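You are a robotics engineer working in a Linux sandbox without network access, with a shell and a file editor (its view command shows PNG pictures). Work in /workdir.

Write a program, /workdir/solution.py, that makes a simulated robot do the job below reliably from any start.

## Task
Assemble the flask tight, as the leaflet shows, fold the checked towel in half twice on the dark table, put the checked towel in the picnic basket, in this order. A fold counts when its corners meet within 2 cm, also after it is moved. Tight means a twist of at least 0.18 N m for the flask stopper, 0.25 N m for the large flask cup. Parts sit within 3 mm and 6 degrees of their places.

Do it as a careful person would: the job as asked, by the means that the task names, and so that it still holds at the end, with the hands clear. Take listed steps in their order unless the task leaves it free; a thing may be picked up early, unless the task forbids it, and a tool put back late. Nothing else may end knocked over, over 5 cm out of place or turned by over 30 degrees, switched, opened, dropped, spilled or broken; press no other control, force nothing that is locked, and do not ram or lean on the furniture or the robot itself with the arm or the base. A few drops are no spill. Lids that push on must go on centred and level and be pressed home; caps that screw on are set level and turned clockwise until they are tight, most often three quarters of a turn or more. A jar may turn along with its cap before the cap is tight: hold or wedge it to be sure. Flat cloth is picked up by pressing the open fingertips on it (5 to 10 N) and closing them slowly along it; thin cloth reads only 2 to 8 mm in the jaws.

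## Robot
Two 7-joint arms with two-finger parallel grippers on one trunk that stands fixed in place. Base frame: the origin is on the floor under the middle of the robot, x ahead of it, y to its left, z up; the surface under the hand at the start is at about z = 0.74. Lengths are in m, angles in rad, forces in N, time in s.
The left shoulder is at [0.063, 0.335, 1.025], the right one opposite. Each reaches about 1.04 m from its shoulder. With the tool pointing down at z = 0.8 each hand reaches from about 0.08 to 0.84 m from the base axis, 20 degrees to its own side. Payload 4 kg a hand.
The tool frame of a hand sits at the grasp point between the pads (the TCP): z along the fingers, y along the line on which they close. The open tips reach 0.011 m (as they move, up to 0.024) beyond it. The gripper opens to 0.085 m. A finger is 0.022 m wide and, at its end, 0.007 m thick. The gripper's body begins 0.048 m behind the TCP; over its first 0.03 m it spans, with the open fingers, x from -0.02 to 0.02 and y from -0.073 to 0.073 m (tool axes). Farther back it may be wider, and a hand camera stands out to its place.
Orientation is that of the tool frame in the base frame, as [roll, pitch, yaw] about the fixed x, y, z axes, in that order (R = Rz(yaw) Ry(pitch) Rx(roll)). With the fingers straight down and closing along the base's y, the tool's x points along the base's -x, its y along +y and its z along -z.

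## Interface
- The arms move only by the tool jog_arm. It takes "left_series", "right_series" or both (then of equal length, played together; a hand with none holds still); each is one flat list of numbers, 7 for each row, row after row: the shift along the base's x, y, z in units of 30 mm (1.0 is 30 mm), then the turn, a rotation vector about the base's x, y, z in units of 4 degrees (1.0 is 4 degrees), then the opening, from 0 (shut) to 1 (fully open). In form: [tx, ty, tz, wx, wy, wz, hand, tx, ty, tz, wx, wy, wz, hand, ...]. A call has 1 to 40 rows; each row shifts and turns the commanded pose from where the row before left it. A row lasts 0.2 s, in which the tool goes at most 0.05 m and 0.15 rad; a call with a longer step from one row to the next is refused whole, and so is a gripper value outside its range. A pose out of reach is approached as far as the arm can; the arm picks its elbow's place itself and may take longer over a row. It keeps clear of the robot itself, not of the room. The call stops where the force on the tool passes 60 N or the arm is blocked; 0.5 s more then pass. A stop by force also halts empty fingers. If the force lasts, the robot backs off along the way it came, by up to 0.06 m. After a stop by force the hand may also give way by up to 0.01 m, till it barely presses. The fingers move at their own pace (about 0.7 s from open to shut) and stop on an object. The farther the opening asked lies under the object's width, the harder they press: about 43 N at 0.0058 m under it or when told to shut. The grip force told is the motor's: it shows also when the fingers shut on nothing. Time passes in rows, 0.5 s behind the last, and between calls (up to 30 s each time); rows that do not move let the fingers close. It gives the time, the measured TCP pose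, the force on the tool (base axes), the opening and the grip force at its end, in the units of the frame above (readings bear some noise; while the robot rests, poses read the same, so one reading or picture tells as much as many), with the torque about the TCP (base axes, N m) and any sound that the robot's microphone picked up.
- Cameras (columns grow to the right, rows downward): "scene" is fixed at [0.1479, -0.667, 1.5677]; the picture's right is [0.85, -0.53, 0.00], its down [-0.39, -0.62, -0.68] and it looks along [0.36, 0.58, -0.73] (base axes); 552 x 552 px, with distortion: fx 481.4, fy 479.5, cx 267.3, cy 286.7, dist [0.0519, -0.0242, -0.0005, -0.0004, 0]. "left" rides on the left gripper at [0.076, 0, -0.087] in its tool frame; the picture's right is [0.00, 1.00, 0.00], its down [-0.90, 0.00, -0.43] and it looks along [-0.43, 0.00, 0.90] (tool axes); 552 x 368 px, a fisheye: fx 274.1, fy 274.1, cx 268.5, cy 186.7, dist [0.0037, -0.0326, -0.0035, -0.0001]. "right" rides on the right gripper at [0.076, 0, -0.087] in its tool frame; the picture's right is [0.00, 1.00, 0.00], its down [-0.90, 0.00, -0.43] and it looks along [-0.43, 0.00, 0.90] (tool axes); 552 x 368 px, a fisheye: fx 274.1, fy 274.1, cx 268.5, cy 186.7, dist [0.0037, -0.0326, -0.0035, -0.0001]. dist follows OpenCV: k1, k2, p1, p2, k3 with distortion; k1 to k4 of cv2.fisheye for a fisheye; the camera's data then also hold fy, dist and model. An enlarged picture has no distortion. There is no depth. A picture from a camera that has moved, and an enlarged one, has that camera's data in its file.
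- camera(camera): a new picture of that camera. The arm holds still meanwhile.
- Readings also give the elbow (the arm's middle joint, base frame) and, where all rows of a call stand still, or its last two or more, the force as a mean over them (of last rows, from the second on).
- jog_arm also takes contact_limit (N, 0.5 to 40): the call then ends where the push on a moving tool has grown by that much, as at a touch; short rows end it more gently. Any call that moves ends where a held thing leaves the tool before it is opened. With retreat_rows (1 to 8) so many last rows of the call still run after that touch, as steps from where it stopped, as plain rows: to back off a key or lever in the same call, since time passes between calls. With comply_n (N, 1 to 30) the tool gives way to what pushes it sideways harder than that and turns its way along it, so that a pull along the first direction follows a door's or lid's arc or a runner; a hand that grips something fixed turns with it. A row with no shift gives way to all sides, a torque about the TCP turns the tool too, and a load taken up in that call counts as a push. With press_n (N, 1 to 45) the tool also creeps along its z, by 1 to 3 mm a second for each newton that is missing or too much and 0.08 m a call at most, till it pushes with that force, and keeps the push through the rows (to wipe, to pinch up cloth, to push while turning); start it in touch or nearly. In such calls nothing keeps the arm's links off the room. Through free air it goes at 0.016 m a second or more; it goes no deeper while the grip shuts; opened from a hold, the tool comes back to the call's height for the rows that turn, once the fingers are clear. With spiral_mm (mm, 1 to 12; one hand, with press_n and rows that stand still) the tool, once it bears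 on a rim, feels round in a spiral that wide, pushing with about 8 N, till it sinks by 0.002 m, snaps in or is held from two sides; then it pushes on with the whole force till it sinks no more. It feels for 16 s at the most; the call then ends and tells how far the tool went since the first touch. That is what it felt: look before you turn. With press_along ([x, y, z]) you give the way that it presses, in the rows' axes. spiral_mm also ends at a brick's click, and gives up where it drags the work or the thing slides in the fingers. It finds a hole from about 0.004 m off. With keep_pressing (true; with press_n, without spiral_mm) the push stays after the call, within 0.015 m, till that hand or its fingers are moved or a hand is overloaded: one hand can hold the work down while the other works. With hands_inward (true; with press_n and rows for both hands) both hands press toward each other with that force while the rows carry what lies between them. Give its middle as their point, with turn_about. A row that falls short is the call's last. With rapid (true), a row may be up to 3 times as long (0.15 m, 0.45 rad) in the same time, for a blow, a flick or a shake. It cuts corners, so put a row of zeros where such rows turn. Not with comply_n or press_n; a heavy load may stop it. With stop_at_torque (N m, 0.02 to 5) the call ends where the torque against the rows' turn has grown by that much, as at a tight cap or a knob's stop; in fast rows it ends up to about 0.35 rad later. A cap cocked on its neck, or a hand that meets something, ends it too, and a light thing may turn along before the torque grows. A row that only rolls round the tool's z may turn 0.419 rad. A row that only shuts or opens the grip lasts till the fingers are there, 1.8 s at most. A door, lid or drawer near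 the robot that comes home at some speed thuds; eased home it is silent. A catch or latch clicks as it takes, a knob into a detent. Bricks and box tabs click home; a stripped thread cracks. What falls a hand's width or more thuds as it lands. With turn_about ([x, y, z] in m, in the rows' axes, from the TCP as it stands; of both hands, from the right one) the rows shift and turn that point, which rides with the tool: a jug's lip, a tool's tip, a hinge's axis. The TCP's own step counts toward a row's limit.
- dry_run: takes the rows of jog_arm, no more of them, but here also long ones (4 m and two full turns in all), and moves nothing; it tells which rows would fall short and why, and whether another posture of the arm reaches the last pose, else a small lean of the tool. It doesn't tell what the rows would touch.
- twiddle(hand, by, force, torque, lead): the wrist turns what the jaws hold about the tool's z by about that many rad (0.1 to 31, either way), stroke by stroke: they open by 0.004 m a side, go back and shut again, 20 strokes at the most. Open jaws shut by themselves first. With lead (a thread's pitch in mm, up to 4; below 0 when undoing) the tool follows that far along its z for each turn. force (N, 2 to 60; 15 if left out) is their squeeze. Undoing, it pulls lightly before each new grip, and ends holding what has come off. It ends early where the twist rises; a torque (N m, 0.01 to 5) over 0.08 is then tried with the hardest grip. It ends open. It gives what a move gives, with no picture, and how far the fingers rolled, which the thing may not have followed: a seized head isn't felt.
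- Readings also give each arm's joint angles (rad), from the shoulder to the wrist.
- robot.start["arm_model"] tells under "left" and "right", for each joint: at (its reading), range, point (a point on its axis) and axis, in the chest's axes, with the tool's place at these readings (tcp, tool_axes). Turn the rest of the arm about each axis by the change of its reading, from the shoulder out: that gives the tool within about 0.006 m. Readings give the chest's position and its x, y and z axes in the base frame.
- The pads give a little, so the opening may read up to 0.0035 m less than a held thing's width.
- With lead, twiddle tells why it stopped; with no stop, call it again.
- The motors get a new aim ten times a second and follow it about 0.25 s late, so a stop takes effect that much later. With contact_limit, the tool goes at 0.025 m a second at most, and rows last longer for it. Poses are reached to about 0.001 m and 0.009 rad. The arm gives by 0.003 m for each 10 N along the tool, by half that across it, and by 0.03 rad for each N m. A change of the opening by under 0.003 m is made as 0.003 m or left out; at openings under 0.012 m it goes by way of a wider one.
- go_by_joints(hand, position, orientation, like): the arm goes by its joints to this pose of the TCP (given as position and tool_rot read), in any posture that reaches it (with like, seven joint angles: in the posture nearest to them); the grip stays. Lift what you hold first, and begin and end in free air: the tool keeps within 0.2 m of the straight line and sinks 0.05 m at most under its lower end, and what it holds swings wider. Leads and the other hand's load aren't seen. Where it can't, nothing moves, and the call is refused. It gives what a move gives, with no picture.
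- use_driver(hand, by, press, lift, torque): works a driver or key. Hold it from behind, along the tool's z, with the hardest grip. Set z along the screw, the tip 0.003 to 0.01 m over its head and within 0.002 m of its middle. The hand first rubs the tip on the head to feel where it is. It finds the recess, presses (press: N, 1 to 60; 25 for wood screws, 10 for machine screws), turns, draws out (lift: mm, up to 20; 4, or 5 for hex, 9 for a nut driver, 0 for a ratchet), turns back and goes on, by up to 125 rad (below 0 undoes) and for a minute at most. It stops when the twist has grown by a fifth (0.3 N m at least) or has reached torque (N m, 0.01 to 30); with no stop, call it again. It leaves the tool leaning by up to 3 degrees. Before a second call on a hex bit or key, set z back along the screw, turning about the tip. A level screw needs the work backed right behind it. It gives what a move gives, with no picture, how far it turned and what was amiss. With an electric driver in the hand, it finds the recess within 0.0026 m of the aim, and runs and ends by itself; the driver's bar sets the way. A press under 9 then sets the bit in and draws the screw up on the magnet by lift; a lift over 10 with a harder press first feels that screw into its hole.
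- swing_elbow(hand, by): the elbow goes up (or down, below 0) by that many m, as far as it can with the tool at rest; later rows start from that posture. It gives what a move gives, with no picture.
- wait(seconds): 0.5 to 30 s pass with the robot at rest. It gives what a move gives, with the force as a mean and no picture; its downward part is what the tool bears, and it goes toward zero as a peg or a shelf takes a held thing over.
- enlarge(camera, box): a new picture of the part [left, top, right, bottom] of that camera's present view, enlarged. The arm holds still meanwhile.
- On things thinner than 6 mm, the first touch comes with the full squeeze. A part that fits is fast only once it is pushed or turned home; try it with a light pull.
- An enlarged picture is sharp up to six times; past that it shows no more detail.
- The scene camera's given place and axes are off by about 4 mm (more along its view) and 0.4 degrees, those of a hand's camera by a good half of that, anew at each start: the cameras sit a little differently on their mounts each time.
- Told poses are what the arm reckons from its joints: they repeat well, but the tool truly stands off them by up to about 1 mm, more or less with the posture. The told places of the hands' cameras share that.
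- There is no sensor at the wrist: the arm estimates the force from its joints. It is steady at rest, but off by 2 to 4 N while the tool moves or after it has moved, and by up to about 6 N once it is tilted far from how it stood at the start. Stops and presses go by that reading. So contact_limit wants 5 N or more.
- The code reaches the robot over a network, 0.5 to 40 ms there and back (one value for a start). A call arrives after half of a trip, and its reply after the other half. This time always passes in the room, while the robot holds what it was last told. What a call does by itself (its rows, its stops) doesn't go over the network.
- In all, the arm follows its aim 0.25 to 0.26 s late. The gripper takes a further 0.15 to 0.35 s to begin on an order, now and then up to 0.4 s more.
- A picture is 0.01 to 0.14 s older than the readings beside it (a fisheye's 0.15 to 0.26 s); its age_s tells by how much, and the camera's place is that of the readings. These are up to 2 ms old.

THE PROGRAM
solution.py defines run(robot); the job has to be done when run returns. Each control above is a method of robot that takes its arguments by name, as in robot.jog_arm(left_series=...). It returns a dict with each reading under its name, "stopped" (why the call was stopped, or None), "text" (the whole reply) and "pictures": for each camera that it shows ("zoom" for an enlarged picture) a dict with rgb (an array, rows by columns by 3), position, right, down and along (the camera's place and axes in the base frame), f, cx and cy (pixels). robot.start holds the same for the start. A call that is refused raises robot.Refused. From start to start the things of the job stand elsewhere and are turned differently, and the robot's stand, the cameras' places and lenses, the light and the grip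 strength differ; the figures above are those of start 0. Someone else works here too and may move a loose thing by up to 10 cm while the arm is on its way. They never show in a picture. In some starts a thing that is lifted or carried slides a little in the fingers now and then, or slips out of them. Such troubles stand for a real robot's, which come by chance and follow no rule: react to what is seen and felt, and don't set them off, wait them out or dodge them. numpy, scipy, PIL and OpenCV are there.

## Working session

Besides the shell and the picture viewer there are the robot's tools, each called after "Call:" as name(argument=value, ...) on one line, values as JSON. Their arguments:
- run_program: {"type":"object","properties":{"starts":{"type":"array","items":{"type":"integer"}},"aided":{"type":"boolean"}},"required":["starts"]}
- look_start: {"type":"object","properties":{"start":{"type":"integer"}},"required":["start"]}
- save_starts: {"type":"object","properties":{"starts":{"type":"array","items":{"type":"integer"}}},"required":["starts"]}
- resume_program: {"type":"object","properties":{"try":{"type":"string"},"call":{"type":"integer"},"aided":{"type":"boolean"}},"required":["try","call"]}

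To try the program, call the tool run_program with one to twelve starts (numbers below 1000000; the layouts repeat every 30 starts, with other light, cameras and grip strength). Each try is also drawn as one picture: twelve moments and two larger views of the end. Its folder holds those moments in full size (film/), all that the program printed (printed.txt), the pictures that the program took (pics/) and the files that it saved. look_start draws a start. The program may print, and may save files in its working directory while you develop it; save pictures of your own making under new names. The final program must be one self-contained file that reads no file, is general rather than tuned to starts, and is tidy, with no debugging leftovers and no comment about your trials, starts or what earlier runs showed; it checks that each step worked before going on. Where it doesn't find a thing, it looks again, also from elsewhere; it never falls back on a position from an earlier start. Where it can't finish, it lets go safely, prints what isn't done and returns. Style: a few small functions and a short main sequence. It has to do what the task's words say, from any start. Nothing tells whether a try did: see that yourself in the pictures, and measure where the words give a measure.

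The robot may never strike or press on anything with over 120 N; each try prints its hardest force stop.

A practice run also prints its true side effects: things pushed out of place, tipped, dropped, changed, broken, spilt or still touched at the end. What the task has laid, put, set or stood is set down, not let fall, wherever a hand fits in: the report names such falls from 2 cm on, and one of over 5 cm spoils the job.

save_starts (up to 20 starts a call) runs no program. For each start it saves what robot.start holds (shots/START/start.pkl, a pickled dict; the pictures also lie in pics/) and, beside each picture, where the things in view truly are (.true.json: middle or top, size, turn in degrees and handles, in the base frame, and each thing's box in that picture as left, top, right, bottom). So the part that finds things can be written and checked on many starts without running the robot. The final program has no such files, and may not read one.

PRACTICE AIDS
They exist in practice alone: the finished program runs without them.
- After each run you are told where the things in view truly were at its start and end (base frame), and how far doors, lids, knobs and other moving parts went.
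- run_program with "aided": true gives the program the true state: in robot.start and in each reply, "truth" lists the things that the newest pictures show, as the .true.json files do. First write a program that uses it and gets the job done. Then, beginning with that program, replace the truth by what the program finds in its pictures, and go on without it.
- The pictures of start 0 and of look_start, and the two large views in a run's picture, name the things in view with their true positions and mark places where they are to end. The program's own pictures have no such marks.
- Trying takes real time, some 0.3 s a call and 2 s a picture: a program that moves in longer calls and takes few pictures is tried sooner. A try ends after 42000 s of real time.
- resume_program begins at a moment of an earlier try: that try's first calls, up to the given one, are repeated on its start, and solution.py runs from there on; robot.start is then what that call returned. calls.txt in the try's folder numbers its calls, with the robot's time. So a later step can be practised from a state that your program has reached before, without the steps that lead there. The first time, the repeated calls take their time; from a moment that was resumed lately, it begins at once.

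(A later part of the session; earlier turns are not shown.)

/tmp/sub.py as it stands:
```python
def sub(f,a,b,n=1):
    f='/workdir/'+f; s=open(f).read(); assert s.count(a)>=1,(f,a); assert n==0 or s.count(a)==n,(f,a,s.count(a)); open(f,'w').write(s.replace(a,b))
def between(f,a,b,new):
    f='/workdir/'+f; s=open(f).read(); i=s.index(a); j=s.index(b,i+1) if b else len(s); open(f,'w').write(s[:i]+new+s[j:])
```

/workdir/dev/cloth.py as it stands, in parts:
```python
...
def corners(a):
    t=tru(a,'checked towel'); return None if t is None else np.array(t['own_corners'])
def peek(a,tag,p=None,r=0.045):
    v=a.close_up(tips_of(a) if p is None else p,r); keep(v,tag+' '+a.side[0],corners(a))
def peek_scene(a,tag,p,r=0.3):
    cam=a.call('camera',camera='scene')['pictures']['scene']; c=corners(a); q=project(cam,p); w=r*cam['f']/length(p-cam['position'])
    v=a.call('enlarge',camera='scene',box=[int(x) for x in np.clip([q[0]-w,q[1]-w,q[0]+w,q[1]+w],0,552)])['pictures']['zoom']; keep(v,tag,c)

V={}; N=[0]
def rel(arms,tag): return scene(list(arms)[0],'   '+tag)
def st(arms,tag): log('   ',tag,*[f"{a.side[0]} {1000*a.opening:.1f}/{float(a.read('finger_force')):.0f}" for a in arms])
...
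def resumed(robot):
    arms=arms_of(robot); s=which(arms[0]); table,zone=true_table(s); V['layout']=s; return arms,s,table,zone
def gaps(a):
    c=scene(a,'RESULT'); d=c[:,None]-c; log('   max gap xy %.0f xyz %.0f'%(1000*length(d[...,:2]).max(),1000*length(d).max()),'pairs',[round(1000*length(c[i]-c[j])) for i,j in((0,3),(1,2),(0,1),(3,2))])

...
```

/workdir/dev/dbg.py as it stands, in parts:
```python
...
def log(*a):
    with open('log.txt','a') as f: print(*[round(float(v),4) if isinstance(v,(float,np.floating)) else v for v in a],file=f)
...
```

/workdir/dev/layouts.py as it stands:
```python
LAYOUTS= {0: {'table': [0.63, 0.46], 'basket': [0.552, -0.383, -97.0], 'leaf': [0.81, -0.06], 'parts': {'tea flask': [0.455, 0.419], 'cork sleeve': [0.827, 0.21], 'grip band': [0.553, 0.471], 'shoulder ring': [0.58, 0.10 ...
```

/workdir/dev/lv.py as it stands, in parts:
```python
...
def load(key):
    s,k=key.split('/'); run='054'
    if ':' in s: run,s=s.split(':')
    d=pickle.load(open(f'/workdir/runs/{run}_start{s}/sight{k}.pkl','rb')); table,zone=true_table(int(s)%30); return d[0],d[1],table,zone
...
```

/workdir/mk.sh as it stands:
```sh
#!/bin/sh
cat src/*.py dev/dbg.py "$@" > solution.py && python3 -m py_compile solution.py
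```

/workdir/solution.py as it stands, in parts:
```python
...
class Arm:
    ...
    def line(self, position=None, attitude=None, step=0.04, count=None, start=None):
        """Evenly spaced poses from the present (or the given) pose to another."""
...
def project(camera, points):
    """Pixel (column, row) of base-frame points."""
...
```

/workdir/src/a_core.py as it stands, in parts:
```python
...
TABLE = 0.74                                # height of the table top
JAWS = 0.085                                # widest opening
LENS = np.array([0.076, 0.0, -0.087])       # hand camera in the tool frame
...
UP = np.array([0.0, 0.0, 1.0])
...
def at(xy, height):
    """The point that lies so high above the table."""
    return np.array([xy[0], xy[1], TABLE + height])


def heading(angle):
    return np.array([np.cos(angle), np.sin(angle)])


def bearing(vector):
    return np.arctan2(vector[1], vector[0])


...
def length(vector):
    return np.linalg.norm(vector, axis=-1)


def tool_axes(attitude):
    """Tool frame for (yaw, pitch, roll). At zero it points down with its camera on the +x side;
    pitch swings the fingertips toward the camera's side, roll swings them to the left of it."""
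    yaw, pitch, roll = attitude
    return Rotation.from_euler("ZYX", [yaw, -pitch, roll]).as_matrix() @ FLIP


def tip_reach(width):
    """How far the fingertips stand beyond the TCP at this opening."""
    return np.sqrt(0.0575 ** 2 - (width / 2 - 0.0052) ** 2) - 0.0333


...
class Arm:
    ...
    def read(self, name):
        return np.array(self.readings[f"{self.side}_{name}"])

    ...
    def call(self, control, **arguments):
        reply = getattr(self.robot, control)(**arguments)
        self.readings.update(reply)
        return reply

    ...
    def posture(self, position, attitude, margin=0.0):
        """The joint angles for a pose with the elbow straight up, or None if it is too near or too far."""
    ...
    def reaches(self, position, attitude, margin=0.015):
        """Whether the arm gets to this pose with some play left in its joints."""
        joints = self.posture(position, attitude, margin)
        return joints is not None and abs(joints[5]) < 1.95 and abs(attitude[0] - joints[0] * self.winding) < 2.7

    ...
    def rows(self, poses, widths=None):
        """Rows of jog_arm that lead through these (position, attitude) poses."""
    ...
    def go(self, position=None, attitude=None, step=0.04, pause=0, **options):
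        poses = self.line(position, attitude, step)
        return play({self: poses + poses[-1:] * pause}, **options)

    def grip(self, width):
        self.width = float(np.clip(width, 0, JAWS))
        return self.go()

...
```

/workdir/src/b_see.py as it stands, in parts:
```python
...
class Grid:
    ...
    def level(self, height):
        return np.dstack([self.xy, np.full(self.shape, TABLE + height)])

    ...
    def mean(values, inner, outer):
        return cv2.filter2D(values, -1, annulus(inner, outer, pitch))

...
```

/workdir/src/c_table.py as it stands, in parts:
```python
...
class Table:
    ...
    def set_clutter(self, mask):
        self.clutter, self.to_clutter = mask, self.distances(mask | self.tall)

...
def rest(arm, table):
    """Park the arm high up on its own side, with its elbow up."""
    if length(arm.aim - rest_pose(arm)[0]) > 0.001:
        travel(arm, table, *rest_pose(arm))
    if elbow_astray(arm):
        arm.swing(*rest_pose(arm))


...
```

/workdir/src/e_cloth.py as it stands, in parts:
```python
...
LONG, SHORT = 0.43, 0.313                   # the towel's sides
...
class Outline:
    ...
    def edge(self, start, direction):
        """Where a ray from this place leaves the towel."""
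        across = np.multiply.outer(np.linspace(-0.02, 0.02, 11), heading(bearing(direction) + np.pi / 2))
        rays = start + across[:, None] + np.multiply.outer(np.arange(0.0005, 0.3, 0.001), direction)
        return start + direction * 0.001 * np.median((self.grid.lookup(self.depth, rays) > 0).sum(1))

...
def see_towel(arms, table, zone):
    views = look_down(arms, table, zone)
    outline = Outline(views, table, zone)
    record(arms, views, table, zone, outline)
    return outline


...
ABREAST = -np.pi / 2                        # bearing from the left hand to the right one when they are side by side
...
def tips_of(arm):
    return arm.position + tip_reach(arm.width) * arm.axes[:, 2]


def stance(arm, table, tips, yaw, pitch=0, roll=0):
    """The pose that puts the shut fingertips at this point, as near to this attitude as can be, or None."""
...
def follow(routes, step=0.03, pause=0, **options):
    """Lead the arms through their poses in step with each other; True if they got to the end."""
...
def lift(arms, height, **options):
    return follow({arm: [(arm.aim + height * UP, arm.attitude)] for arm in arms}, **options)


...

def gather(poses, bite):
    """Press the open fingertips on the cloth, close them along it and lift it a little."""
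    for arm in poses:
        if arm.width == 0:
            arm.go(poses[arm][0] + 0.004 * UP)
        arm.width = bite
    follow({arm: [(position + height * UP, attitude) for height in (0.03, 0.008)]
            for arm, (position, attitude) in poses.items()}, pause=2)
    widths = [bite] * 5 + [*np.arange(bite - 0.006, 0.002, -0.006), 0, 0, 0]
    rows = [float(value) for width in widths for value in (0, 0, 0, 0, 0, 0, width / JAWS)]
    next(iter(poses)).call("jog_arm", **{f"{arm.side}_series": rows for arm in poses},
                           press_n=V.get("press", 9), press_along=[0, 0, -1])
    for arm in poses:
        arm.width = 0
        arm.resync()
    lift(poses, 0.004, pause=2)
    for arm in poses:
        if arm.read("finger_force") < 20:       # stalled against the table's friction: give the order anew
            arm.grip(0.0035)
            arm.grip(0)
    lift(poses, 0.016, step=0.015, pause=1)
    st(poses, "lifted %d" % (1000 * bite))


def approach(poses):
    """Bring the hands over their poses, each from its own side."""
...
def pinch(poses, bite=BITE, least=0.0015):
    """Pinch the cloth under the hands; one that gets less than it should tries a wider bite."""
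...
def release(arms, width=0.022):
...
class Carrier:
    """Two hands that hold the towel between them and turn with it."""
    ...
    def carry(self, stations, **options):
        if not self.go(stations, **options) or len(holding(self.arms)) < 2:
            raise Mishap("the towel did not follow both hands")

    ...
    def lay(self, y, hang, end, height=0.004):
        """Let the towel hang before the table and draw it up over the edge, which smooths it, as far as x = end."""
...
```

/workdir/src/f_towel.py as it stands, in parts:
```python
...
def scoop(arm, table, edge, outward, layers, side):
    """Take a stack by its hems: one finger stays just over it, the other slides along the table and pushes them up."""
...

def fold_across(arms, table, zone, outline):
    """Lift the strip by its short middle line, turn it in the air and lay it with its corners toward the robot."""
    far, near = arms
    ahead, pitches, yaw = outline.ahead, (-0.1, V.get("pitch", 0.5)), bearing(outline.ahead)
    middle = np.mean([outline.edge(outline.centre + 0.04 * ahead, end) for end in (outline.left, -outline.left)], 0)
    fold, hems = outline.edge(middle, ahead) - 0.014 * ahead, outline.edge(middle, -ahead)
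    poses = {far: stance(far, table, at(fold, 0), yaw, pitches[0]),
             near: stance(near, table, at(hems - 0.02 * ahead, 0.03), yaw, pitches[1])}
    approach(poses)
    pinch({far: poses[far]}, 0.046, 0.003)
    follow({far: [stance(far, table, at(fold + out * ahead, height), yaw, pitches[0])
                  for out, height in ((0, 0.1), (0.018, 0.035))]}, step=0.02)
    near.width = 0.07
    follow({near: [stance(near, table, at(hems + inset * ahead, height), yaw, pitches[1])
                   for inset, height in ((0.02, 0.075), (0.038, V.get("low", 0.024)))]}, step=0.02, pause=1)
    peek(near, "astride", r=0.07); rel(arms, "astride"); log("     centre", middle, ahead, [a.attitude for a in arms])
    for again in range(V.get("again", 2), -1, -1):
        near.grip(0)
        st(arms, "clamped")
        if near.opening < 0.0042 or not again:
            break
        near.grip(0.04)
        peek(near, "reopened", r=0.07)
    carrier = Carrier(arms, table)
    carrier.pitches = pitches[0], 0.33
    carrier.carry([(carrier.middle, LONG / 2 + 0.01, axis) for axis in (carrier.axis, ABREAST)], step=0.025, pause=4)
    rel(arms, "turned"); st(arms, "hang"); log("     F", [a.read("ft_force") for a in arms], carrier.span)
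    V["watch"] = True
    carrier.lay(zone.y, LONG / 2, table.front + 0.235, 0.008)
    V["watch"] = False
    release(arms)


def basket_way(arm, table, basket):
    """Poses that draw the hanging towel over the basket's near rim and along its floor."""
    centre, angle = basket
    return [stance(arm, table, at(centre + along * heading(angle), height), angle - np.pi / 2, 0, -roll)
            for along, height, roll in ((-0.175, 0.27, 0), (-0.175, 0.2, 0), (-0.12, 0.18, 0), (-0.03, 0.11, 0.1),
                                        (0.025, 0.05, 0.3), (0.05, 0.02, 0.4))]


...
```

Call:
resume_program(try="054_start3", call=157, aided=true)

```text
start 3: the program ran to its end; ended at 406 s after 57 calls; force stops 0; side effects: none; picture: runs/060_start3/film.png
truly, at the start (base frame, m): tea flask middle [0.535, 0.273, 0.821], turned 65.0 degrees; cork sleeve middle [0.649, 0.305, 0.77], turned -178.0 degrees; grip band middle [0.628, 0.193, 0.749], turned 81.0 degrees; shoulder ring middle [0.503, 0.511, 0.745], turned -120.0 degrees; leaf infuser middle [0.59, 0.445, 0.765], turned 166.0 degrees; stopper seal middle [0.469, 0.398, 0.746], turned 34.0 degrees; small flask cup middle [0.37, 0.303, 0.764], turned 58.0 degrees; flask stopper middle [0.521, 0.116, 0.751], turned 111.0 degrees; large flask cup middle [0.665, 0.379, 0.771], turned -89.0 degrees; checked towel middle [0.439, -0.036, 0.764], its own corners [[0.468, 0.02, 0.741], [0.533, -0.089, 0.752], [0.464, -0.063, 0.797], [0.417, 0.072, 0.741]], 24% lying open; dark table top [0.53, 0.46, 0.74], turned -90.0 degrees; picnic basket top [0.468, -0.342, 0.745], turned -86.0 degrees; flask leaflet middle [0.714, -0.074, 0.883], turned -90.0 degrees; picnic basket middle [0.468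, -0.342, 0.767], turned -86.0 degrees
truly, at the end (base frame, m): tea flask middle [0.72, 0.5, 0.821], turned -157.0 degrees; cork sleeve middle [0.75, 0.412, 0.77], turned 0.0 degrees; grip band middle [0.739, 0.27, 0.749], turned -142.0 degrees; shoulder ring middle [0.503, 0.511, 0.745], turned -120.0 degrees; leaf infuser middle [0.59, 0.445, 0.765], turned 166.0 degrees; stopper seal middle [0.44, 0.619, 0.746], turned -135.0 degrees; small flask cup middle [0.741, 0.34, 0.764], turned -161.0 degrees; flask stopper middle [0.641, 0.538, 0.752], turned -120.0 degrees; large flask cup middle [0.665, 0.379, 0.771], turned -89.0 degrees; checked towel middle [0.426, 0.003, 0.743], its own corners [[0.335, -0.087, 0.741], [0.331, -0.08, 0.741], [0.339, -0.088, 0.741], [0.331, -0.084, 0.746]], 26% lying open; dark table top [0.53, 0.46, 0.74], turned -90.0 degrees; picnic basket top [0.468, -0.342, 0.745], turned -86.0 degrees; flask leaflet middle [0.714, -0.074, 0.883], turned -90.0 degrees; picnic basket middle [0.468, -0.342, 0.767], turned -86.0 degrees
```

```bash
cd /workdir && cat runs/060_start3/log.txt | cut -c1-200
```

```text
elbow reset left [-1.997 -0.576 -1.618  1.494 -0.576  1.606  0.344]
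elbow reset right [-1.902 -0.644 -1.655  1.395 -0.642  1.658  0.159]
SIGHT 0 size [160. 440.] area 0.502 miss [7, 5] t 349.1 real 18 [[344,258,1],[347,-179,1],[342,-179,1],[345,260,3]] open 0.51 
    lifted 46 l 3.1/36
   centre [0.462 0.043] [1. 0.] 0.139 gap 0.1533 [np.float64(0.5650196724963954), np.float64(0.6654179251869258)]
   astride t 372.4 real 121 [[370,254,1],[370,-171,1],[366,-172,1],[372,255,3]] open 0.48 
    clamped l 3.1/36 r 3.9/36
   lifted t 379.0 real 161 [[298,49,58],[307,56,54],[307,55,60],[293,56,63]] open 0.06 
    hang l 3.1/36 r 3.9/36
     F [array([ 0.2, -0.7, -0.6]), array([-0.3,  1. , -0.7])] 0.0878
   before edge t 385.5 real 206 [[180,-81,48],[179,-72,44],[178,-75,51],[178,-85,53]] open 0.05 
     [array([193.,  86., 224.]), array([196.,  -1., 226.])]
   lowered t 387.8 real 223 [[253,-79,-118],[253,-72,-121],[252,-72,-115],[253,-84,-112]] open 0.06 
   laid t 391.0 real 250 [[334,-87,1],[331,-80,1],[339,-88,1],[331,-84,6]] open 0.23 
elbow reset right [-0.108  0.431 -0.916  1.393  0.34   1.478 -0.794]
SIGHT 1 size [224. 161.] area 0.255 miss [6, 4] t 405.7 real 280 [[335,-87,1],[331,-80,1],[339,-88,1],[331,-84,6]] open 0.26 
RESULT t 405.7 real 281 [[335,-87,1],[331,-80,1],[339,-88,1],[331,-84,6]] open 0.26 
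   max gap xy 11 xyz 11 pairs [7, 11, 8, 10]
```

View /workdir/runs/060_start3/peek.png

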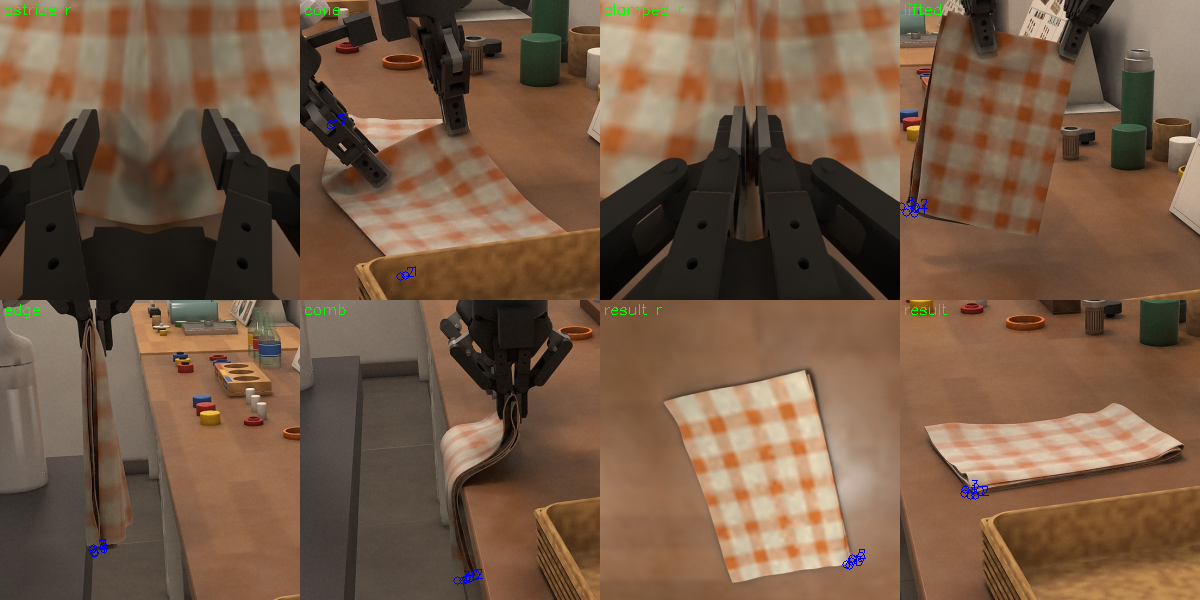

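```bash
cd /workdir && cat dev/sub.py && tail -5 runs/060_start3/calls.txt && cat > /tmp/e.py <<'E'
exec(open('/workdir/dev/sub.py').read())
between('/workdir/src/f_towel.py','def fold_across(','def basket_way(','''def fold_across(arms, table, zone, outline):
    """Raise the strip's short middle line from its far end, clamp the sloping ridge near the hems, and lift it level."""
    def on_ridge(arm, rise, slope, short=0.0):
        along, depth, pitch = holds[arm]
        attitude = np.array([yaw, pitch + slope, 0])
        crest = at(hems, rise) + along * np.append(np.cos(slope) * ahead, np.sin(slope))
        return crest + (depth - short - tip_reach(0)) * tool_axes(attitude)[:, 2], attitude

    far, near = arms
    ahead, yaw = outline.ahead, bearing(outline.ahead)
    middle = np.mean([outline.edge(outline.centre + 0.04 * ahead, end) for end in (outline.left, -outline.left)], 0)
    fold, hems = outline.edge(middle, ahead) - 0.017 * ahead, outline.edge(middle, -ahead)
    holds = {far: (length(fold - hems), 0.02, -0.37), near: (0.04, 0.015, 0.15)}
    poses = {far: stance(far, table, at(fold, 0), yaw, -0.22), near: on_ridge(near, 0, 0.55, 0.07)}
    poses[near] = poses[near][0] - np.append(0.03 * ahead, 0), poses[near][1]
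    approach(poses)
    pinch({far: poses[far]}, 0.046, 0.003)
    follow({far: [on_ridge(far, 0.002, slope) for slope in (0.3, 0.42, 0.55)]}, step=0.015)
    squeeze(far)
    near.width = 0.06
    follow({near: [on_ridge(near, 0.002, 0.55, short) for short in (0.055, 0)]}, step=0.02, pause=1)
    peek(near, "astride", r=0.07)
    near.grip(0)
    squeeze(near)
    st(arms, "clamped")
    follow({arm: [on_ridge(arm, rise, slope) for rise, slope in ((0.035, 0.35), (0.1, 0.12), (LONG / 2 + 0.025, 0.12))]
            for arm in arms}, step=0.02)
    carrier = Carrier(arms, table)
    carrier.keep_tilts()
    carrier.carry([(carrier.middle, LONG / 2 + 0.01, axis) for axis in (carrier.axis, ABREAST)], step=0.025, pause=2)
    rel(arms, "turned"); peek_scene(near, "turned", at(carrier.middle, 0.12), 0.17); log("    ", [np.round(1000 * (tips_of(a) - TABLE * UP)) for a in arms])
    carrier.lay(zone.y, LONG / 2, table.front + 0.235, 0.006)
    release(arms)


''')
f='/workdir/src/e_cloth.py'
sub(f,'''    for arm in poses:
        if arm.read("finger_force") < 20:       # stalled against the table's friction: give the order anew
            arm.grip(0.0035)
            arm.grip(0)
''','''    for arm in poses:
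        squeeze(arm)
''')
sub(f,'''def gather(poses, bite):''','''def squeeze(arm):
    """Give the order to shut anew if the fingers have stalled before they press."""
    if arm.read("finger_force") < 20:
        arm.grip(0.0035)
        arm.grip(0)


def gather(poses, bite):''')
E
sed -n '/^class Carrier/,/def carry/p' src/e_cloth.py | head -5
```

```text
def sub(f,a,b,n=1):
    f='/workdir/'+f; s=open(f).read(); assert s.count(a)>=1,(f,a); assert n==0 or s.count(a)==n,(f,a,s.count(a)); open(f,'w').write(s.replace(a,b))
def between(f,a,b,new):
    f='/workdir/'+f; s=open(f).read(); i=s.index(a); j=s.index(b,i+1) if b else len(s); open(f,'w').write(s[:i]+new+s[j:])
210 405.7 s go_by_joints
211 406.2 s camera
212 406.2 s enlarge
213 406.3 s camera
214 406.4 s enlarge
class Carrier:
    """Two hands that hold the towel between them and turn with it."""

    def __init__(self, arms, table):
        self.arms, self.table, self.pitches = arms, table, [0, 0]
```

```bash
cd /workdir && sed -i "s#'/workdir/src/#'src/#g; s#carrier.keep_tilts()#carrier.pitches = [arm.attitude[1] for arm in arms]#" /tmp/e.py && cat >> /tmp/e.py <<'E'
sub(f,'''        front = self.table.front
        stations = [(np.array([x, y]), z, ABREAST) for x, z in (
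            (front - 0.045, hang + 0.02), (front - 0.04, 0.45 * hang), (front + 0.06, 0.06),
            (end - 0.03, height + 0.02), (end, height))]
        self.carry(stations[:1], pause=4)
        if V.get("watch"): rel(self.arms, "before edge"); log("    ", [a.attitude for a in self.arms], [tips_of(a) for a in self.arms]); peek_scene(self.arms[0], "edge", at(self.middle, 0.1), 0.2)
''','''        front = self.table.front
        before = max(front - 0.07, 0.175)
        stations = [(np.array([x, y]), z, ABREAST) for x, z in (
            (before, hang + 0.02), (before, 0.42 * hang), (front - 0.02, 0.36 * hang), (front + 0.06, 0.05),
            (end - 0.03, height + 0.02), (end, height))]
        self.carry(stations[:1], pause=4)
''')
E
python3 /tmp/e.py && cat > dev/x21.py <<'E'
def run(robot):
    arms,s,table,zone=resumed(robot); L,R=arms; b=LAYOUTS[s]['basket']; basket=(np.array(b[:2]),np.radians(b[2]+90))
    outline=see_towel(arms,table,zone); left,right=arms
    rest(left, table)
    yaw = scoop(right, table, outline.edge(outline.centre, -outline.ahead), -outline.ahead, 4, -1)
    rel([right],'scooped'); peek_scene(R,'scooped',at(outline.centre,0),0.17)
    tips = tips_of(right)[:2]
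    follow({right: [stance(right, table, at(tips + back * outline.ahead, height), yaw)
                    for back, height in ((0.005, 0.04), (0.06, 0.14), (0.13, 0.21), (0.13, 0.27))]}, pause=2)
    rel([right], "lifted"); peek_scene(R,'lifted',tips_of(R)-0.1*UP,0.17)
    way = basket_way(right, table, basket); log([w[1] for w in way])
    follow({right: way[:2]}, pause=2); rel([right], "before rim"); peek_scene(R,'rim',tips_of(R)-0.1*UP,0.17)
    follow({right: way[2:4]}, step=0.02); peek_scene(R,'comb',at(b[:2],0.03),0.2)
    follow({right: way[4:]}, step=0.02); rel([right], "laid"); peek_scene(R,'laid',at(b[:2],0.03),0.2)
    release([right], 0.03)
    rest(R,table); gaps(L); peek_scene(L,'end',at(b[:2],0),0.2)
E
./mk.sh dev/layouts.py dev/cloth.py dev/x21.py && python3 -c "import solution"
```

```text
(no output)
```

Call:
resume_program(try="060_start3", call=211, aided=true)

```text
start 3: the program ran to its end; ended at 451 s after 39 calls; force stops 0; side effects: none; picture: runs/061_start3/film.png
truly, at the start (base frame, m): tea flask middle [0.535, 0.273, 0.821], turned 65.0 degrees; cork sleeve middle [0.649, 0.305, 0.77], turned -178.0 degrees; grip band middle [0.628, 0.193, 0.749], turned 81.0 degrees; shoulder ring middle [0.503, 0.511, 0.745], turned -120.0 degrees; leaf infuser middle [0.59, 0.445, 0.765], turned 166.0 degrees; stopper seal middle [0.469, 0.398, 0.746], turned 34.0 degrees; small flask cup middle [0.37, 0.303, 0.764], turned 58.0 degrees; flask stopper middle [0.521, 0.116, 0.751], turned 111.0 degrees; large flask cup middle [0.665, 0.379, 0.771], turned -89.0 degrees; checked towel middle [0.439, -0.036, 0.764], its own corners [[0.468, 0.02, 0.741], [0.533, -0.089, 0.752], [0.464, -0.063, 0.797], [0.417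, 0.072, 0.741]], 24% lying open; dark table top [0.53, 0.46, 0.74], turned -90.0 degrees; picnic basket top [0.468, -0.342, 0.745], turned -86.0 degrees; flask leaflet middle [0.714, -0.074, 0.883], turned -90.0 degrees; picnic basket middle [0.468, -0.342, 0.767], turned -86.0 degrees
truly, at the end (base frame, m): tea flask middle [0.72, 0.5, 0.821], turned -157.0 degrees; cork sleeve middle [0.75, 0.412, 0.77], turned 0.0 degrees; grip band middle [0.739, 0.27, 0.749], turned -142.0 degrees; shoulder ring middle [0.503, 0.511, 0.745], turned -120.0 degrees; leaf infuser middle [0.59, 0.445, 0.765], turned 166.0 degrees; stopper seal middle [0.44, 0.619, 0.746], turned -135.0 degrees; small flask cup middle [0.741, 0.34, 0.764], turned -161.0 degrees; flask stopper middle [0.641, 0.538, 0.752], turned -120.0 degrees; large flask cup middle [0.665, 0.379, 0.771], turned -89.0 degrees; checked towel middle [0.466, -0.333, 0.75], its own corners [[0.576, -0.27, 0.746], [0.576, -0.28, 0.746], [0.561, -0.266, 0.746], [0.576, -0.273, 0.748]], 24% lying open; dark table top [0.53, 0.46, 0.74], turned -90.0 degrees; picnic basket top [0.468, -0.342, 0.745], turned -86.0 degrees; picnic basket middle [0.468, -0.342, 0.767], turned -86.0 degrees; red airlock middle [0.58, 0.593, 0.778], turned -90.0 degrees; airlock bell middle [0.46, 0.65, 0.755], turned -90.0 degrees; yellow vented lid middle [0.365, 0.64, 0.75], turned -90.0 degrees
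```

```bash
cd /workdir && cat runs/061_start3/log.txt | cut -c1-260
```

```text
SIGHT 0 size [224. 161.] area 0.255 miss [4, 5] t 410.9 real 330 [[335,-87,1],[331,-80,1],[339,-88,1],[331,-84,6]] open 0.26 
    stroked r 9.6/36
   scooped t 427.8 real 381 [[354,-69,13],[351,-59,7],[346,-60,1],[345,-63,19]] open 0.22 
   lifted t 431.7 real 413 [[509,-56,280],[502,-49,275],[496,-53,265],[504,-55,285]] open 0.07 
[array([-1.501, -0.   , -0.   ]), array([-1.501, -0.   , -0.   ]), array([-1.501, -0.   , -0.   ]), array([-1.501, -0.   , -0.1  ]), array([-1.501, -0.   , -0.3  ]), array([-1.501, -0.   , -0.4  ])]
   before rim t 437.9 real 463 [[303,-283,204],[304,-288,201],[308,-283,191],[307,-284,210]] open 0.07 
   laid t 442.6 real 509 [[542,-271,18],[540,-276,16],[543,-272,6],[552,-276,24]] open 0.21 
RESULT t 450.6 real 533 [[576,-270,6],[576,-280,6],[561,-266,6],[576,-273,8]] open 0.24 
   max gap xy 21 xyz 21 pairs [4, 21, 10, 17]
```

View /workdir/runs/061_start3/peek.png

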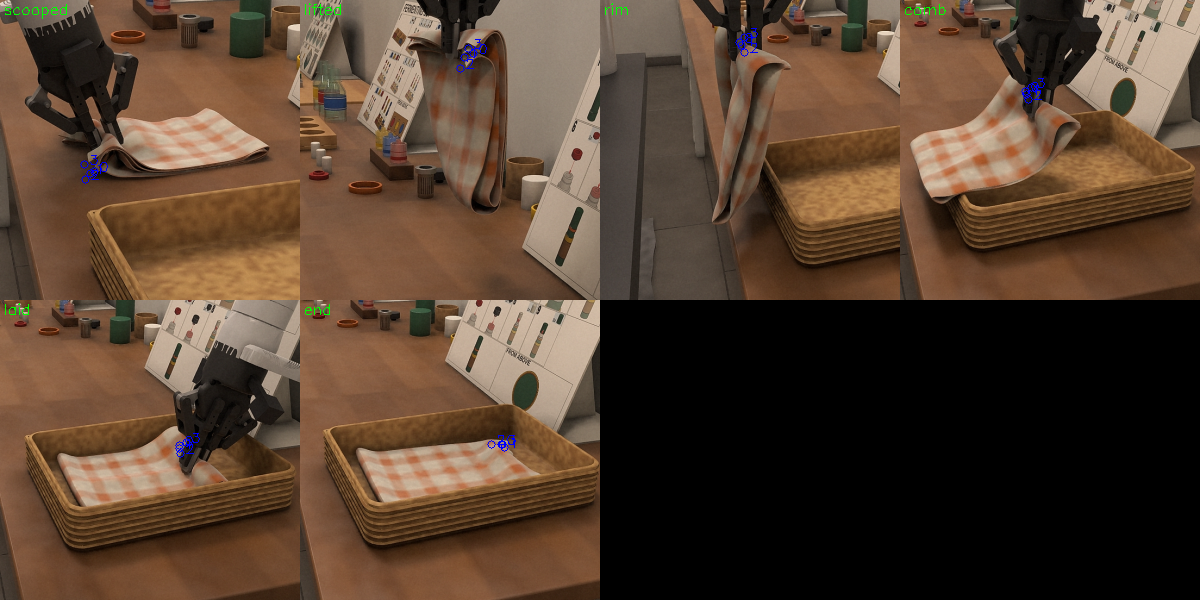

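```bash
cd /workdir && tail -2 runs/061_start3/calls.txt && cat > dev/x22.py <<'E'
def pat(arm, table, xy, yaw, floor):
    arm.width = 0.05
    pose = stance(arm, table, at(xy, floor), yaw)
    follow({arm: [(pose[0] + height * UP, pose[1]) for height in (0.07, 0.025)]})
    arm.go(pose[0] - 0.012 * UP, contact_limit=6)
    log('pat', tips_of(arm), arm.read('ft_force'))
    lift([arm], 0.07)
def run(robot):
    arms,s,table,zone=resumed(robot); L,R=arms; b=LAYOUTS[s]['basket']; centre,angle=np.array(b[:2]),np.radians(b[2]+90)
    table.set_clutter(table.clutter)
    R.go(at(centre+[0.0,0.0],0.2),(angle,0.3,0),pause=2); peek(R,'before',at(centre+[0.07,0.04],0.01),0.08)
    for along,left in ((0.07,0.035),(0.07,-0.035),(0.05,0.035),(0.09,0.035)):
        pat(R,table,centre+along*heading(angle)+left*heading(angle+np.pi/2),angle,0.005); gaps(L)
    R.go(at(centre+[0.0,0.0],0.2),(angle,0.3,0),pause=2); peek(R,'after',at(centre+[0.07,0.04],0.01),0.08)
E
./mk.sh dev/layouts.py dev/cloth.py dev/x22.py && python3 -c "import solution"
```

```text
249 450.7 s camera
250 450.7 s enlarge
```

Call:
resume_program(try="061_start3", call=249, aided=true)

```text
start 3: the program ran to its end; ended at 474 s after 23 calls; force stops 0; side effects: none; picture: runs/062_start3/film.png
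truly, at the start (base frame, m): tea flask middle [0.535, 0.273, 0.821], turned 65.0 degrees; cork sleeve middle [0.649, 0.305, 0.77], turned -178.0 degrees; grip band middle [0.628, 0.193, 0.749], turned 81.0 degrees; shoulder ring middle [0.503, 0.511, 0.745], turned -120.0 degrees; leaf infuser middle [0.59, 0.445, 0.765], turned 166.0 degrees; stopper seal middle [0.469, 0.398, 0.746], turned 34.0 degrees; small flask cup middle [0.37, 0.303, 0.764], turned 58.0 degrees; flask stopper middle [0.521, 0.116, 0.751], turned 111.0 degrees; large flask cup middle [0.665, 0.379, 0.771], turned -89.0 degrees; checked towel middle [0.439, -0.036, 0.764], its own corners [[0.468, 0.02, 0.741], [0.533, -0.089, 0.752], [0.464, -0.063, 0.797], [0.417, 0.072, 0.741]], 24% lying open; dark table top [0.53, 0.46, 0.74], turned -90.0 degrees; picnic basket top [0.468, -0.342, 0.745], turned -86.0 degrees; flask leaflet middle [0.714, -0.074, 0.883], turned -90.0 degrees; picnic basket middle [0.468, -0.342, 0.767], turned -86.0 degrees
truly, at the end (base frame, m): tea flask middle [0.72, 0.5, 0.821], turned -157.0 degrees; cork sleeve middle [0.75, 0.412, 0.77], turned 0.0 degrees; grip band middle [0.739, 0.27, 0.749], turned -142.0 degrees; shoulder ring middle [0.503, 0.511, 0.745], turned -120.0 degrees; leaf infuser middle [0.59, 0.445, 0.765], turned 166.0 degrees; stopper seal middle [0.44, 0.619, 0.746], turned -135.0 degrees; small flask cup middle [0.741, 0.34, 0.764], turned -161.0 degrees; flask stopper middle [0.641, 0.538, 0.752], turned -120.0 degrees; large flask cup middle [0.665, 0.379, 0.771], turned -89.0 degrees; checked towel middle [0.466, -0.333, 0.748], its own corners [[0.576, -0.264, 0.746], [0.578, -0.282, 0.747], [0.562, -0.265, 0.746], [0.577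, -0.264, 0.748]], 26% lying open; dark table top [0.53, 0.46, 0.74], turned -90.0 degrees; picnic basket top [0.468, -0.342, 0.745], turned -86.0 degrees; picnic basket middle [0.468, -0.342, 0.767], turned -86.0 degrees; flask leaflet middle [0.714, -0.074, 0.883], turned -90.0 degrees; red airlock middle [0.58, 0.593, 0.778], turned -90.0 degrees; airlock bell middle [0.46, 0.65, 0.755], turned -90.0 degrees
```

```bash
cd /workdir && cat runs/062_start3/log.txt | cut -c1-200
```

```text
pat [ 0.5362 -0.302   0.7503] [-0.9 -0.1  2.2]
RESULT t 458.0 real 204 [[576,-265,6],[577,-282,7],[561,-266,6],[576,-266,8]] open 0.26 
   max gap xy 23 xyz 23 pairs [2, 23, 17, 15]
pat [ 0.5407 -0.3717  0.7497] [-0.5 -0.7  3. ]
RESULT t 462.8 real 220 [[576,-265,6],[577,-282,7],[561,-266,6],[576,-265,8]] open 0.26 
   max gap xy 23 xyz 23 pairs [2, 23, 17, 15]
pat [ 0.5149 -0.3033  0.7499] [-0.7  0.3  2.3]
RESULT t 467.4 real 233 [[576,-264,6],[578,-282,7],[561,-265,6],[576,-265,8]] open 0.26 
   max gap xy 24 xyz 24 pairs [2, 24, 18, 15]
pat [ 0.5554 -0.3006  0.7502] [-0.2  0.3  2.9]
RESULT t 471.8 real 247 [[576,-264,6],[578,-282,7],[562,-265,6],[577,-264,8]] open 0.26 
   max gap xy 23 xyz 23 pairs [2, 23, 18, 15]
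```

View /workdir/runs/062_start3/peek.png

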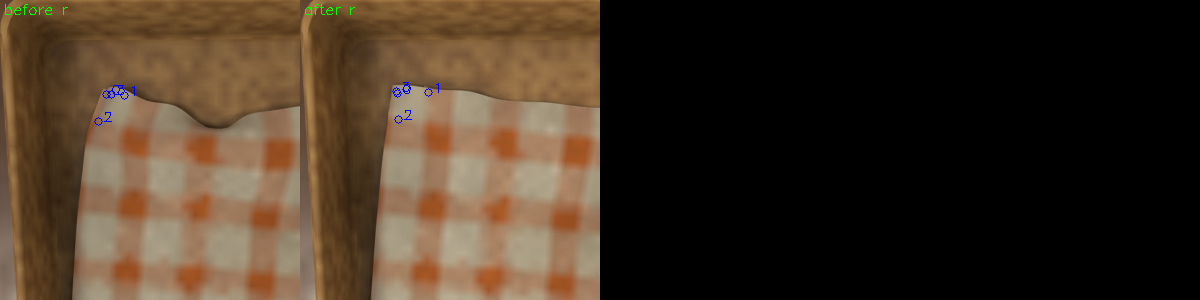

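```bash
cd /workdir && python3 - <<'E'
exec(open('dev/layouts.py').read())
import numpy as np
for s,Y in sorted(LAYOUTS.items(),key=lambda k:k[1]['basket'][1]):
    b=Y['basket']; print(s,'front %.3f'%(Y['table'][0]-0.26),'b',np.round(b,3),'leaf',np.round(Y['leaf'],2),'dist %.2f'%np.hypot(b[0]-0.06,b[1]-0.33))
E
```

```text
21 front 0.320 b [  0.528  -0.856 -90.   ] leaf [ 0.76 -0.51] dist 1.27
1 front 0.270 b [  0.5   -0.69 -90.  ] leaf [ 0.71 -0.35] dist 1.11
29 front 0.220 b [  0.426  -0.602 -90.   ] leaf [ 0.66 -0.32] dist 1.00
28 front 0.320 b [   0.541   -0.544 -100.   ] leaf [ 0.76 -0.21] dist 1.00
18 front 0.320 b [  0.543  -0.528 -80.   ] leaf [ 0.74 -0.18] dist 0.98
26 front 0.270 b [  0.439  -0.52  -92.   ] leaf [ 0.71 -0.14] dist 0.93
15 front 0.370 b [  0.575  -0.497 -91.   ] leaf [ 0.79 -0.16] dist 0.97
25 front 0.270 b [  0.51   -0.495 -91.   ] leaf [ 0.71 -0.16] dist 0.94
17 front 0.270 b [  0.441  -0.488 -86.   ] leaf [ 0.71 -0.16] dist 0.90
16 front 0.270 b [  0.44   -0.484 -92.   ] leaf [ 0.71 -0.16] dist 0.90
11 front 0.320 b [  0.552  -0.463 -95.   ] leaf [ 0.77 -0.11] dist 0.93
6 front 0.320 b [  0.587  -0.452 -95.   ] leaf [ 0.73 -0.09] dist 0.94
22 front 0.420 b [  0.592  -0.452 -95.   ] leaf [ 0.86 -0.21] dist 0.95
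23 front 0.320 b [  0.607  -0.452 -89.   ] leaf [ 0.74 -0.07] dist 0.95
20 front 0.320 b [  0.505  -0.447 -92.   ] leaf [ 0.76 -0.12] dist 0.90
2 front 0.320 b [  0.512  -0.433 -93.   ] leaf [ 0.76 -0.14] dist 0.89
24 front 0.320 b [  0.508  -0.428 -93.   ] leaf [ 0.76 -0.13] dist 0.88
9 front 0.320 b [  0.564  -0.42  -90.   ] leaf [ 0.76 -0.08] dist 0.90
19 front 0.270 b [  0.537  -0.42  -86.   ] leaf [ 0.66 -0.06] dist 0.89
4 front 0.320 b [  0.5    -0.412 -81.   ] leaf [ 0.76 -0.12] dist 0.86
27 front 0.370 b [  0.547  -0.406 -96.   ] leaf [ 0.76 -0.06] dist 0.88
0 front 0.370 b [  0.552  -0.383 -97.   ] leaf [ 0.81 -0.06] dist 0.87
12 front 0.270 b [  0.495  -0.382 -83.   ] leaf [0.7 0. ] dist 0.83
14 front 0.320 b [  0.499  -0.373 -88.   ] leaf [ 0.76 -0.01] dist 0.83
7 front 0.370 b [  0.551  -0.37  -86.   ] leaf [ 0.81 -0.06] dist 0.86
5 front 0.320 b [  0.579  -0.356 -95.   ] leaf [0.76 0.01] dist 0.86
3 front 0.270 b [  0.468  -0.342 -86.   ] leaf [ 0.71 -0.07] dist 0.79
8 front 0.320 b [  0.501  -0.314 -87.   ] leaf [ 0.76 -0.01] dist 0.78
13 front 0.370 b [  0.658  -0.281 -84.   ] leaf [0.77 0.12] dist 0.85
10 front 0.320 b [  0.609  -0.241 -87.   ] leaf [0.7 0.1] dist 0.79
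```

```bash
cd /workdir && ls shots/29/pics runs/060_start3/pics | head -30 | tr '\n' ' ' && python3 - <<'E'
import sys; sys.path.insert(0,'.')
from solution import *
import pickle
S=pickle.load(open('shots/29/start.pkl','rb')); cam=S['pictures']['scene']
im=cv2.resize(cam['rgb'][...,::-1],None,fx=1.6,fy=1.6)
for x,c in ((0.1,(255,0,0)),(0.15,(0,255,0)),(0.22,(0,0,255))):
    q=project(cam,np.array([[x,-0.45,0.74],[x,0.45,0.74]]))*1.6; cv2.line(im,tuple(q[0].astype(int).tolist()),tuple(q[1].astype(int).tolist()),c,1)
cv2.imwrite('/tmp/m.png',im[200:,:600])
E
```

```text
runs/060_start3/pics: 191_scene.json 191_scene.png 192_left.json 192_left.png 193_right.json 193_right.png 194_scene.json 194_scene.png 197_left.json 197_left.png 198_right.json 198_right.png 200_left.json 200_left.png 201_right.json 201_right.png 215_zoom.json 215_zoom.png 216_scene.json 216_scene.png 217_zoom.json 217_zoom.png 218_scene.json 218_scene.png 220_zoom.json 220_zoom.png 222_scene.json 222_scene.png 223_scene.json 
```

View /tmp/m.png

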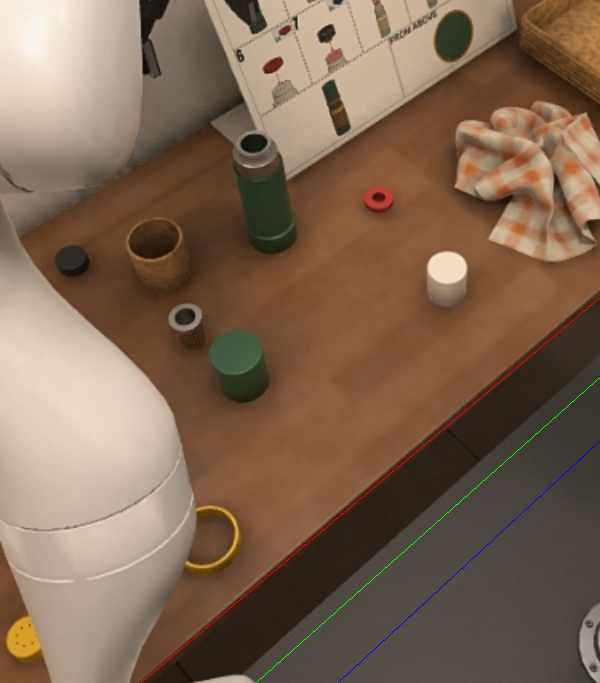

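```bash
cd /workdir && python3 - <<'E'
exec(open('/workdir/dev/sub.py').read())
sub('src/e_cloth.py','before = max(front - 0.07, 0.175)','before = max(front - 0.07, (front + STAND) / 2)')
sub('src/a_core.py','JAWS = 0.085 ','STAND = 0.16                                # how far the robot\'s own stand reaches ahead\nJAWS = 0.085 ')
E
cat > dev/x23.py <<'E'
def finger_pose(tip, attitude, width, side):
    """The pose that puts one finger's tip (side: along the tool's y) at this point."""
    return tip - tool_axes(attitude) @ [0, side * width / 2, tip_reach(width)], np.array(attitude, float)
def shove(arm, table, outline, overhang):
    far = outline.edge(outline.centre, outline.ahead)
    goal = np.array([table.front - overhang + LONG / 2 + 0.004, far[1]])
    arm.width = JAWS
    poses = [(at(xy + out * heading(a), h + tip_reach(JAWS)), np.array([a, 0, 0])) for xy, out, a, h in
             ((far, 0.03, bearing(outline.ahead), 0.08), (far, 0.03, bearing(outline.ahead), 0.002), (far, 0.012, bearing(outline.ahead), 0.002), (goal, 0.011, 0, 0.002), (goal, 0.025, 0, 0.004), (goal, 0.025, 0, 0.1))]
    follow({arm: poses[:2]}); follow({arm: poses[2:4]}, step=0.008); peek_scene(arm,'pushed',at(outline.centre,0),0.17); follow({arm: poses[4:]})
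def clamp(arm, table, y):
    attitude = [np.pi / 2, 0, -0.8]
    way = [finger_pose(at((table.front - out, y), height), attitude, 0.05, 1) for out, height in ((0.06, 0.1), (0.05, -0.015), (0.03, -0.025), (0.011, -0.022), (0.008, 0.002))]
    log('way',[(arm.reaches(*p), np.round(arm.posture(*p),2)) for p in way[2:3]], tool_axes(attitude)[:,1])
    arm.width = 0.05
    follow({arm: way[:1]}); follow({arm: way[1:]}, step=0.012, pause=1); peek_scene(arm,'under',at((table.front,y),0),0.08)
    widths = [0.04, 0.03, 0.02, 0.012, 0.006, 0, 0]
    poses = [finger_pose(at((table.front - 0.004, y), 0.003), attitude, max(w, 0.004), 1) for w in widths]
    arm.call('jog_arm', right_series=arm.rows(poses, widths)); arm.width = 0; arm.aim, arm.attitude = poses[-1]
    arm.grip(0); st([arm],'clamped'); peek_scene(arm,'clamped',at((table.front,y),0),0.08)
def run(robot):
    arms,s,table,zone=resumed(robot); L,R=arms; b=LAYOUTS[s]['basket']; centre,angle=np.array(b[:2]),np.radians(b[2]+90)
    o=see_towel(arms,table,zone); rest(L,table)
    shove(R,table,o,0.03); rel(arms,'shoved')
    y=o.edge(o.centre,-o.left)[1]; c=corners(R); log('right edge',y); y=c[:,1].mean()+0.03
    clamp(R,table,y); rel(arms,'clamped')
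    tips=tips_of(R)[:2]; B=0.42
    follow({R:[stance(R,table,at(tips+d*heading(B),h),np.pi/2+t*B,-t*B,r) for d,h,t,r in ((0.005,0.04,0,-0.7),(0.05,0.14,0.5,-0.35),(0.11,0.22,1,0),(0.11,0.28,1,0))]},pause=2)
    rel(arms,'lifted'); peek_scene(R,'lifted',tips_of(R)-0.11*UP,0.17)
    end=centre+0.085*heading(angle)+0.045*heading(angle+np.pi/2); go=heading(angle+B)
    way=[stance(R,table,at(end-d*go,h),angle-np.pi/2+t*B,-t*B,r) for d,h,t,r in ((0.28,0.28,1,0),(0.28,0.22,1,0),(0.22,0.19,1,0),(0.11,0.12,0.7,-0.1),(0.04,0.06,0.3,-0.3),(0,0.015,0,-0.5))]
    follow({R:way[:2]},pause=2); peek_scene(R,'rim',tips_of(R)-0.1*UP,0.17)
    follow({R:way[2:4]},step=0.02); peek_scene(R,'comb',at(centre,0.03),0.2)
    follow({R:way[4:]},step=0.02); rel(arms,'laid'); peek_scene(R,'laid',at(centre,0.03),0.2)
    release([R],0.03)
    R.go(at(centre+[-0.05,0.0],0.25),(angle,0.2,0),pause=2); peek(R,'end',at(centre,0.01),0.16); gaps(L)
E
./mk.sh dev/layouts.py dev/cloth.py dev/x23.py && python3 - <<'E'
from solution import *
print(tool_axes([np.pi/2,0,-0.8]).round(2))
E
```

```text
[[ 0.    0.7   0.72]
 [ 1.   -0.   -0.  ]
 [-0.    0.72 -0.7 ]]
```

```bash
cd /workdir && sed -i 's/attitude, 0.05, 1)/attitude, 0.05, -1)/; s/max(w, 0.004), 1)/max(w, 0.004), -1)/' dev/x23.py && ./mk.sh dev/layouts.py dev/cloth.py dev/x23.py && python3 - <<'E'
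from solution import *
class A(Arm):
    def __init__(s): s.side='right'; s.winding=1; s.shoulder=np.array([0.06,-0.33,1.025])
a=A()
for front in (0.22,0.27,0.32,0.42):
    for y in (-0.25,-0.15,-0.1,-0.05,0.05):
        p=finger_pose(at((front-0.011,y),-0.022),[np.pi/2,0,-0.8],0.05,-1); q=a.posture(*p)
        print(front,y,a.reaches(*p),None if q is None else q.round(2))
E
```

```text
0.22 -0.25 False None
0.22 -0.15 False None
0.22 -0.1 False [ 1.87  0.98  0.    2.52 -1.51 -0.76  1.07]
0.22 -0.05 True [ 1.82  0.93  0.    2.37  1.48  0.77 -1.79]
0.22 0.05 True [ 1.76  0.93  0.    2.05  1.24  0.84 -1.36]
0.27 -0.25 False None
0.27 -0.15 False None
0.27 -0.1 False None
0.27 -0.05 True [ 1.64  0.94  0.    2.39 -1.46 -0.8   1.31]
0.27 0.05 True [ 1.63  0.93  0.    2.07  1.38  0.82 -1.38]
0.32 -0.25 False None
0.32 -0.15 False None
0.32 -0.1 False None
0.32 -0.05 True [ 1.47  0.93  0.    2.39 -1.3  -0.83  1.32]
0.32 0.05 True [ 1.49  0.93  0.    2.07  1.51  0.8  -1.37]
0.42 -0.25 False None
0.42 -0.15 False None
0.42 -0.1 True [ 1.06  0.95  0.    2.45 -0.88 -0.94  1.3 ]
0.42 -0.05 True [ 1.14  0.92  0.    2.31 -1.07 -0.84  1.46]
0.42 0.05 True [ 1.24  0.94  0.    2.01 -1.44 -0.75  1.85]
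```

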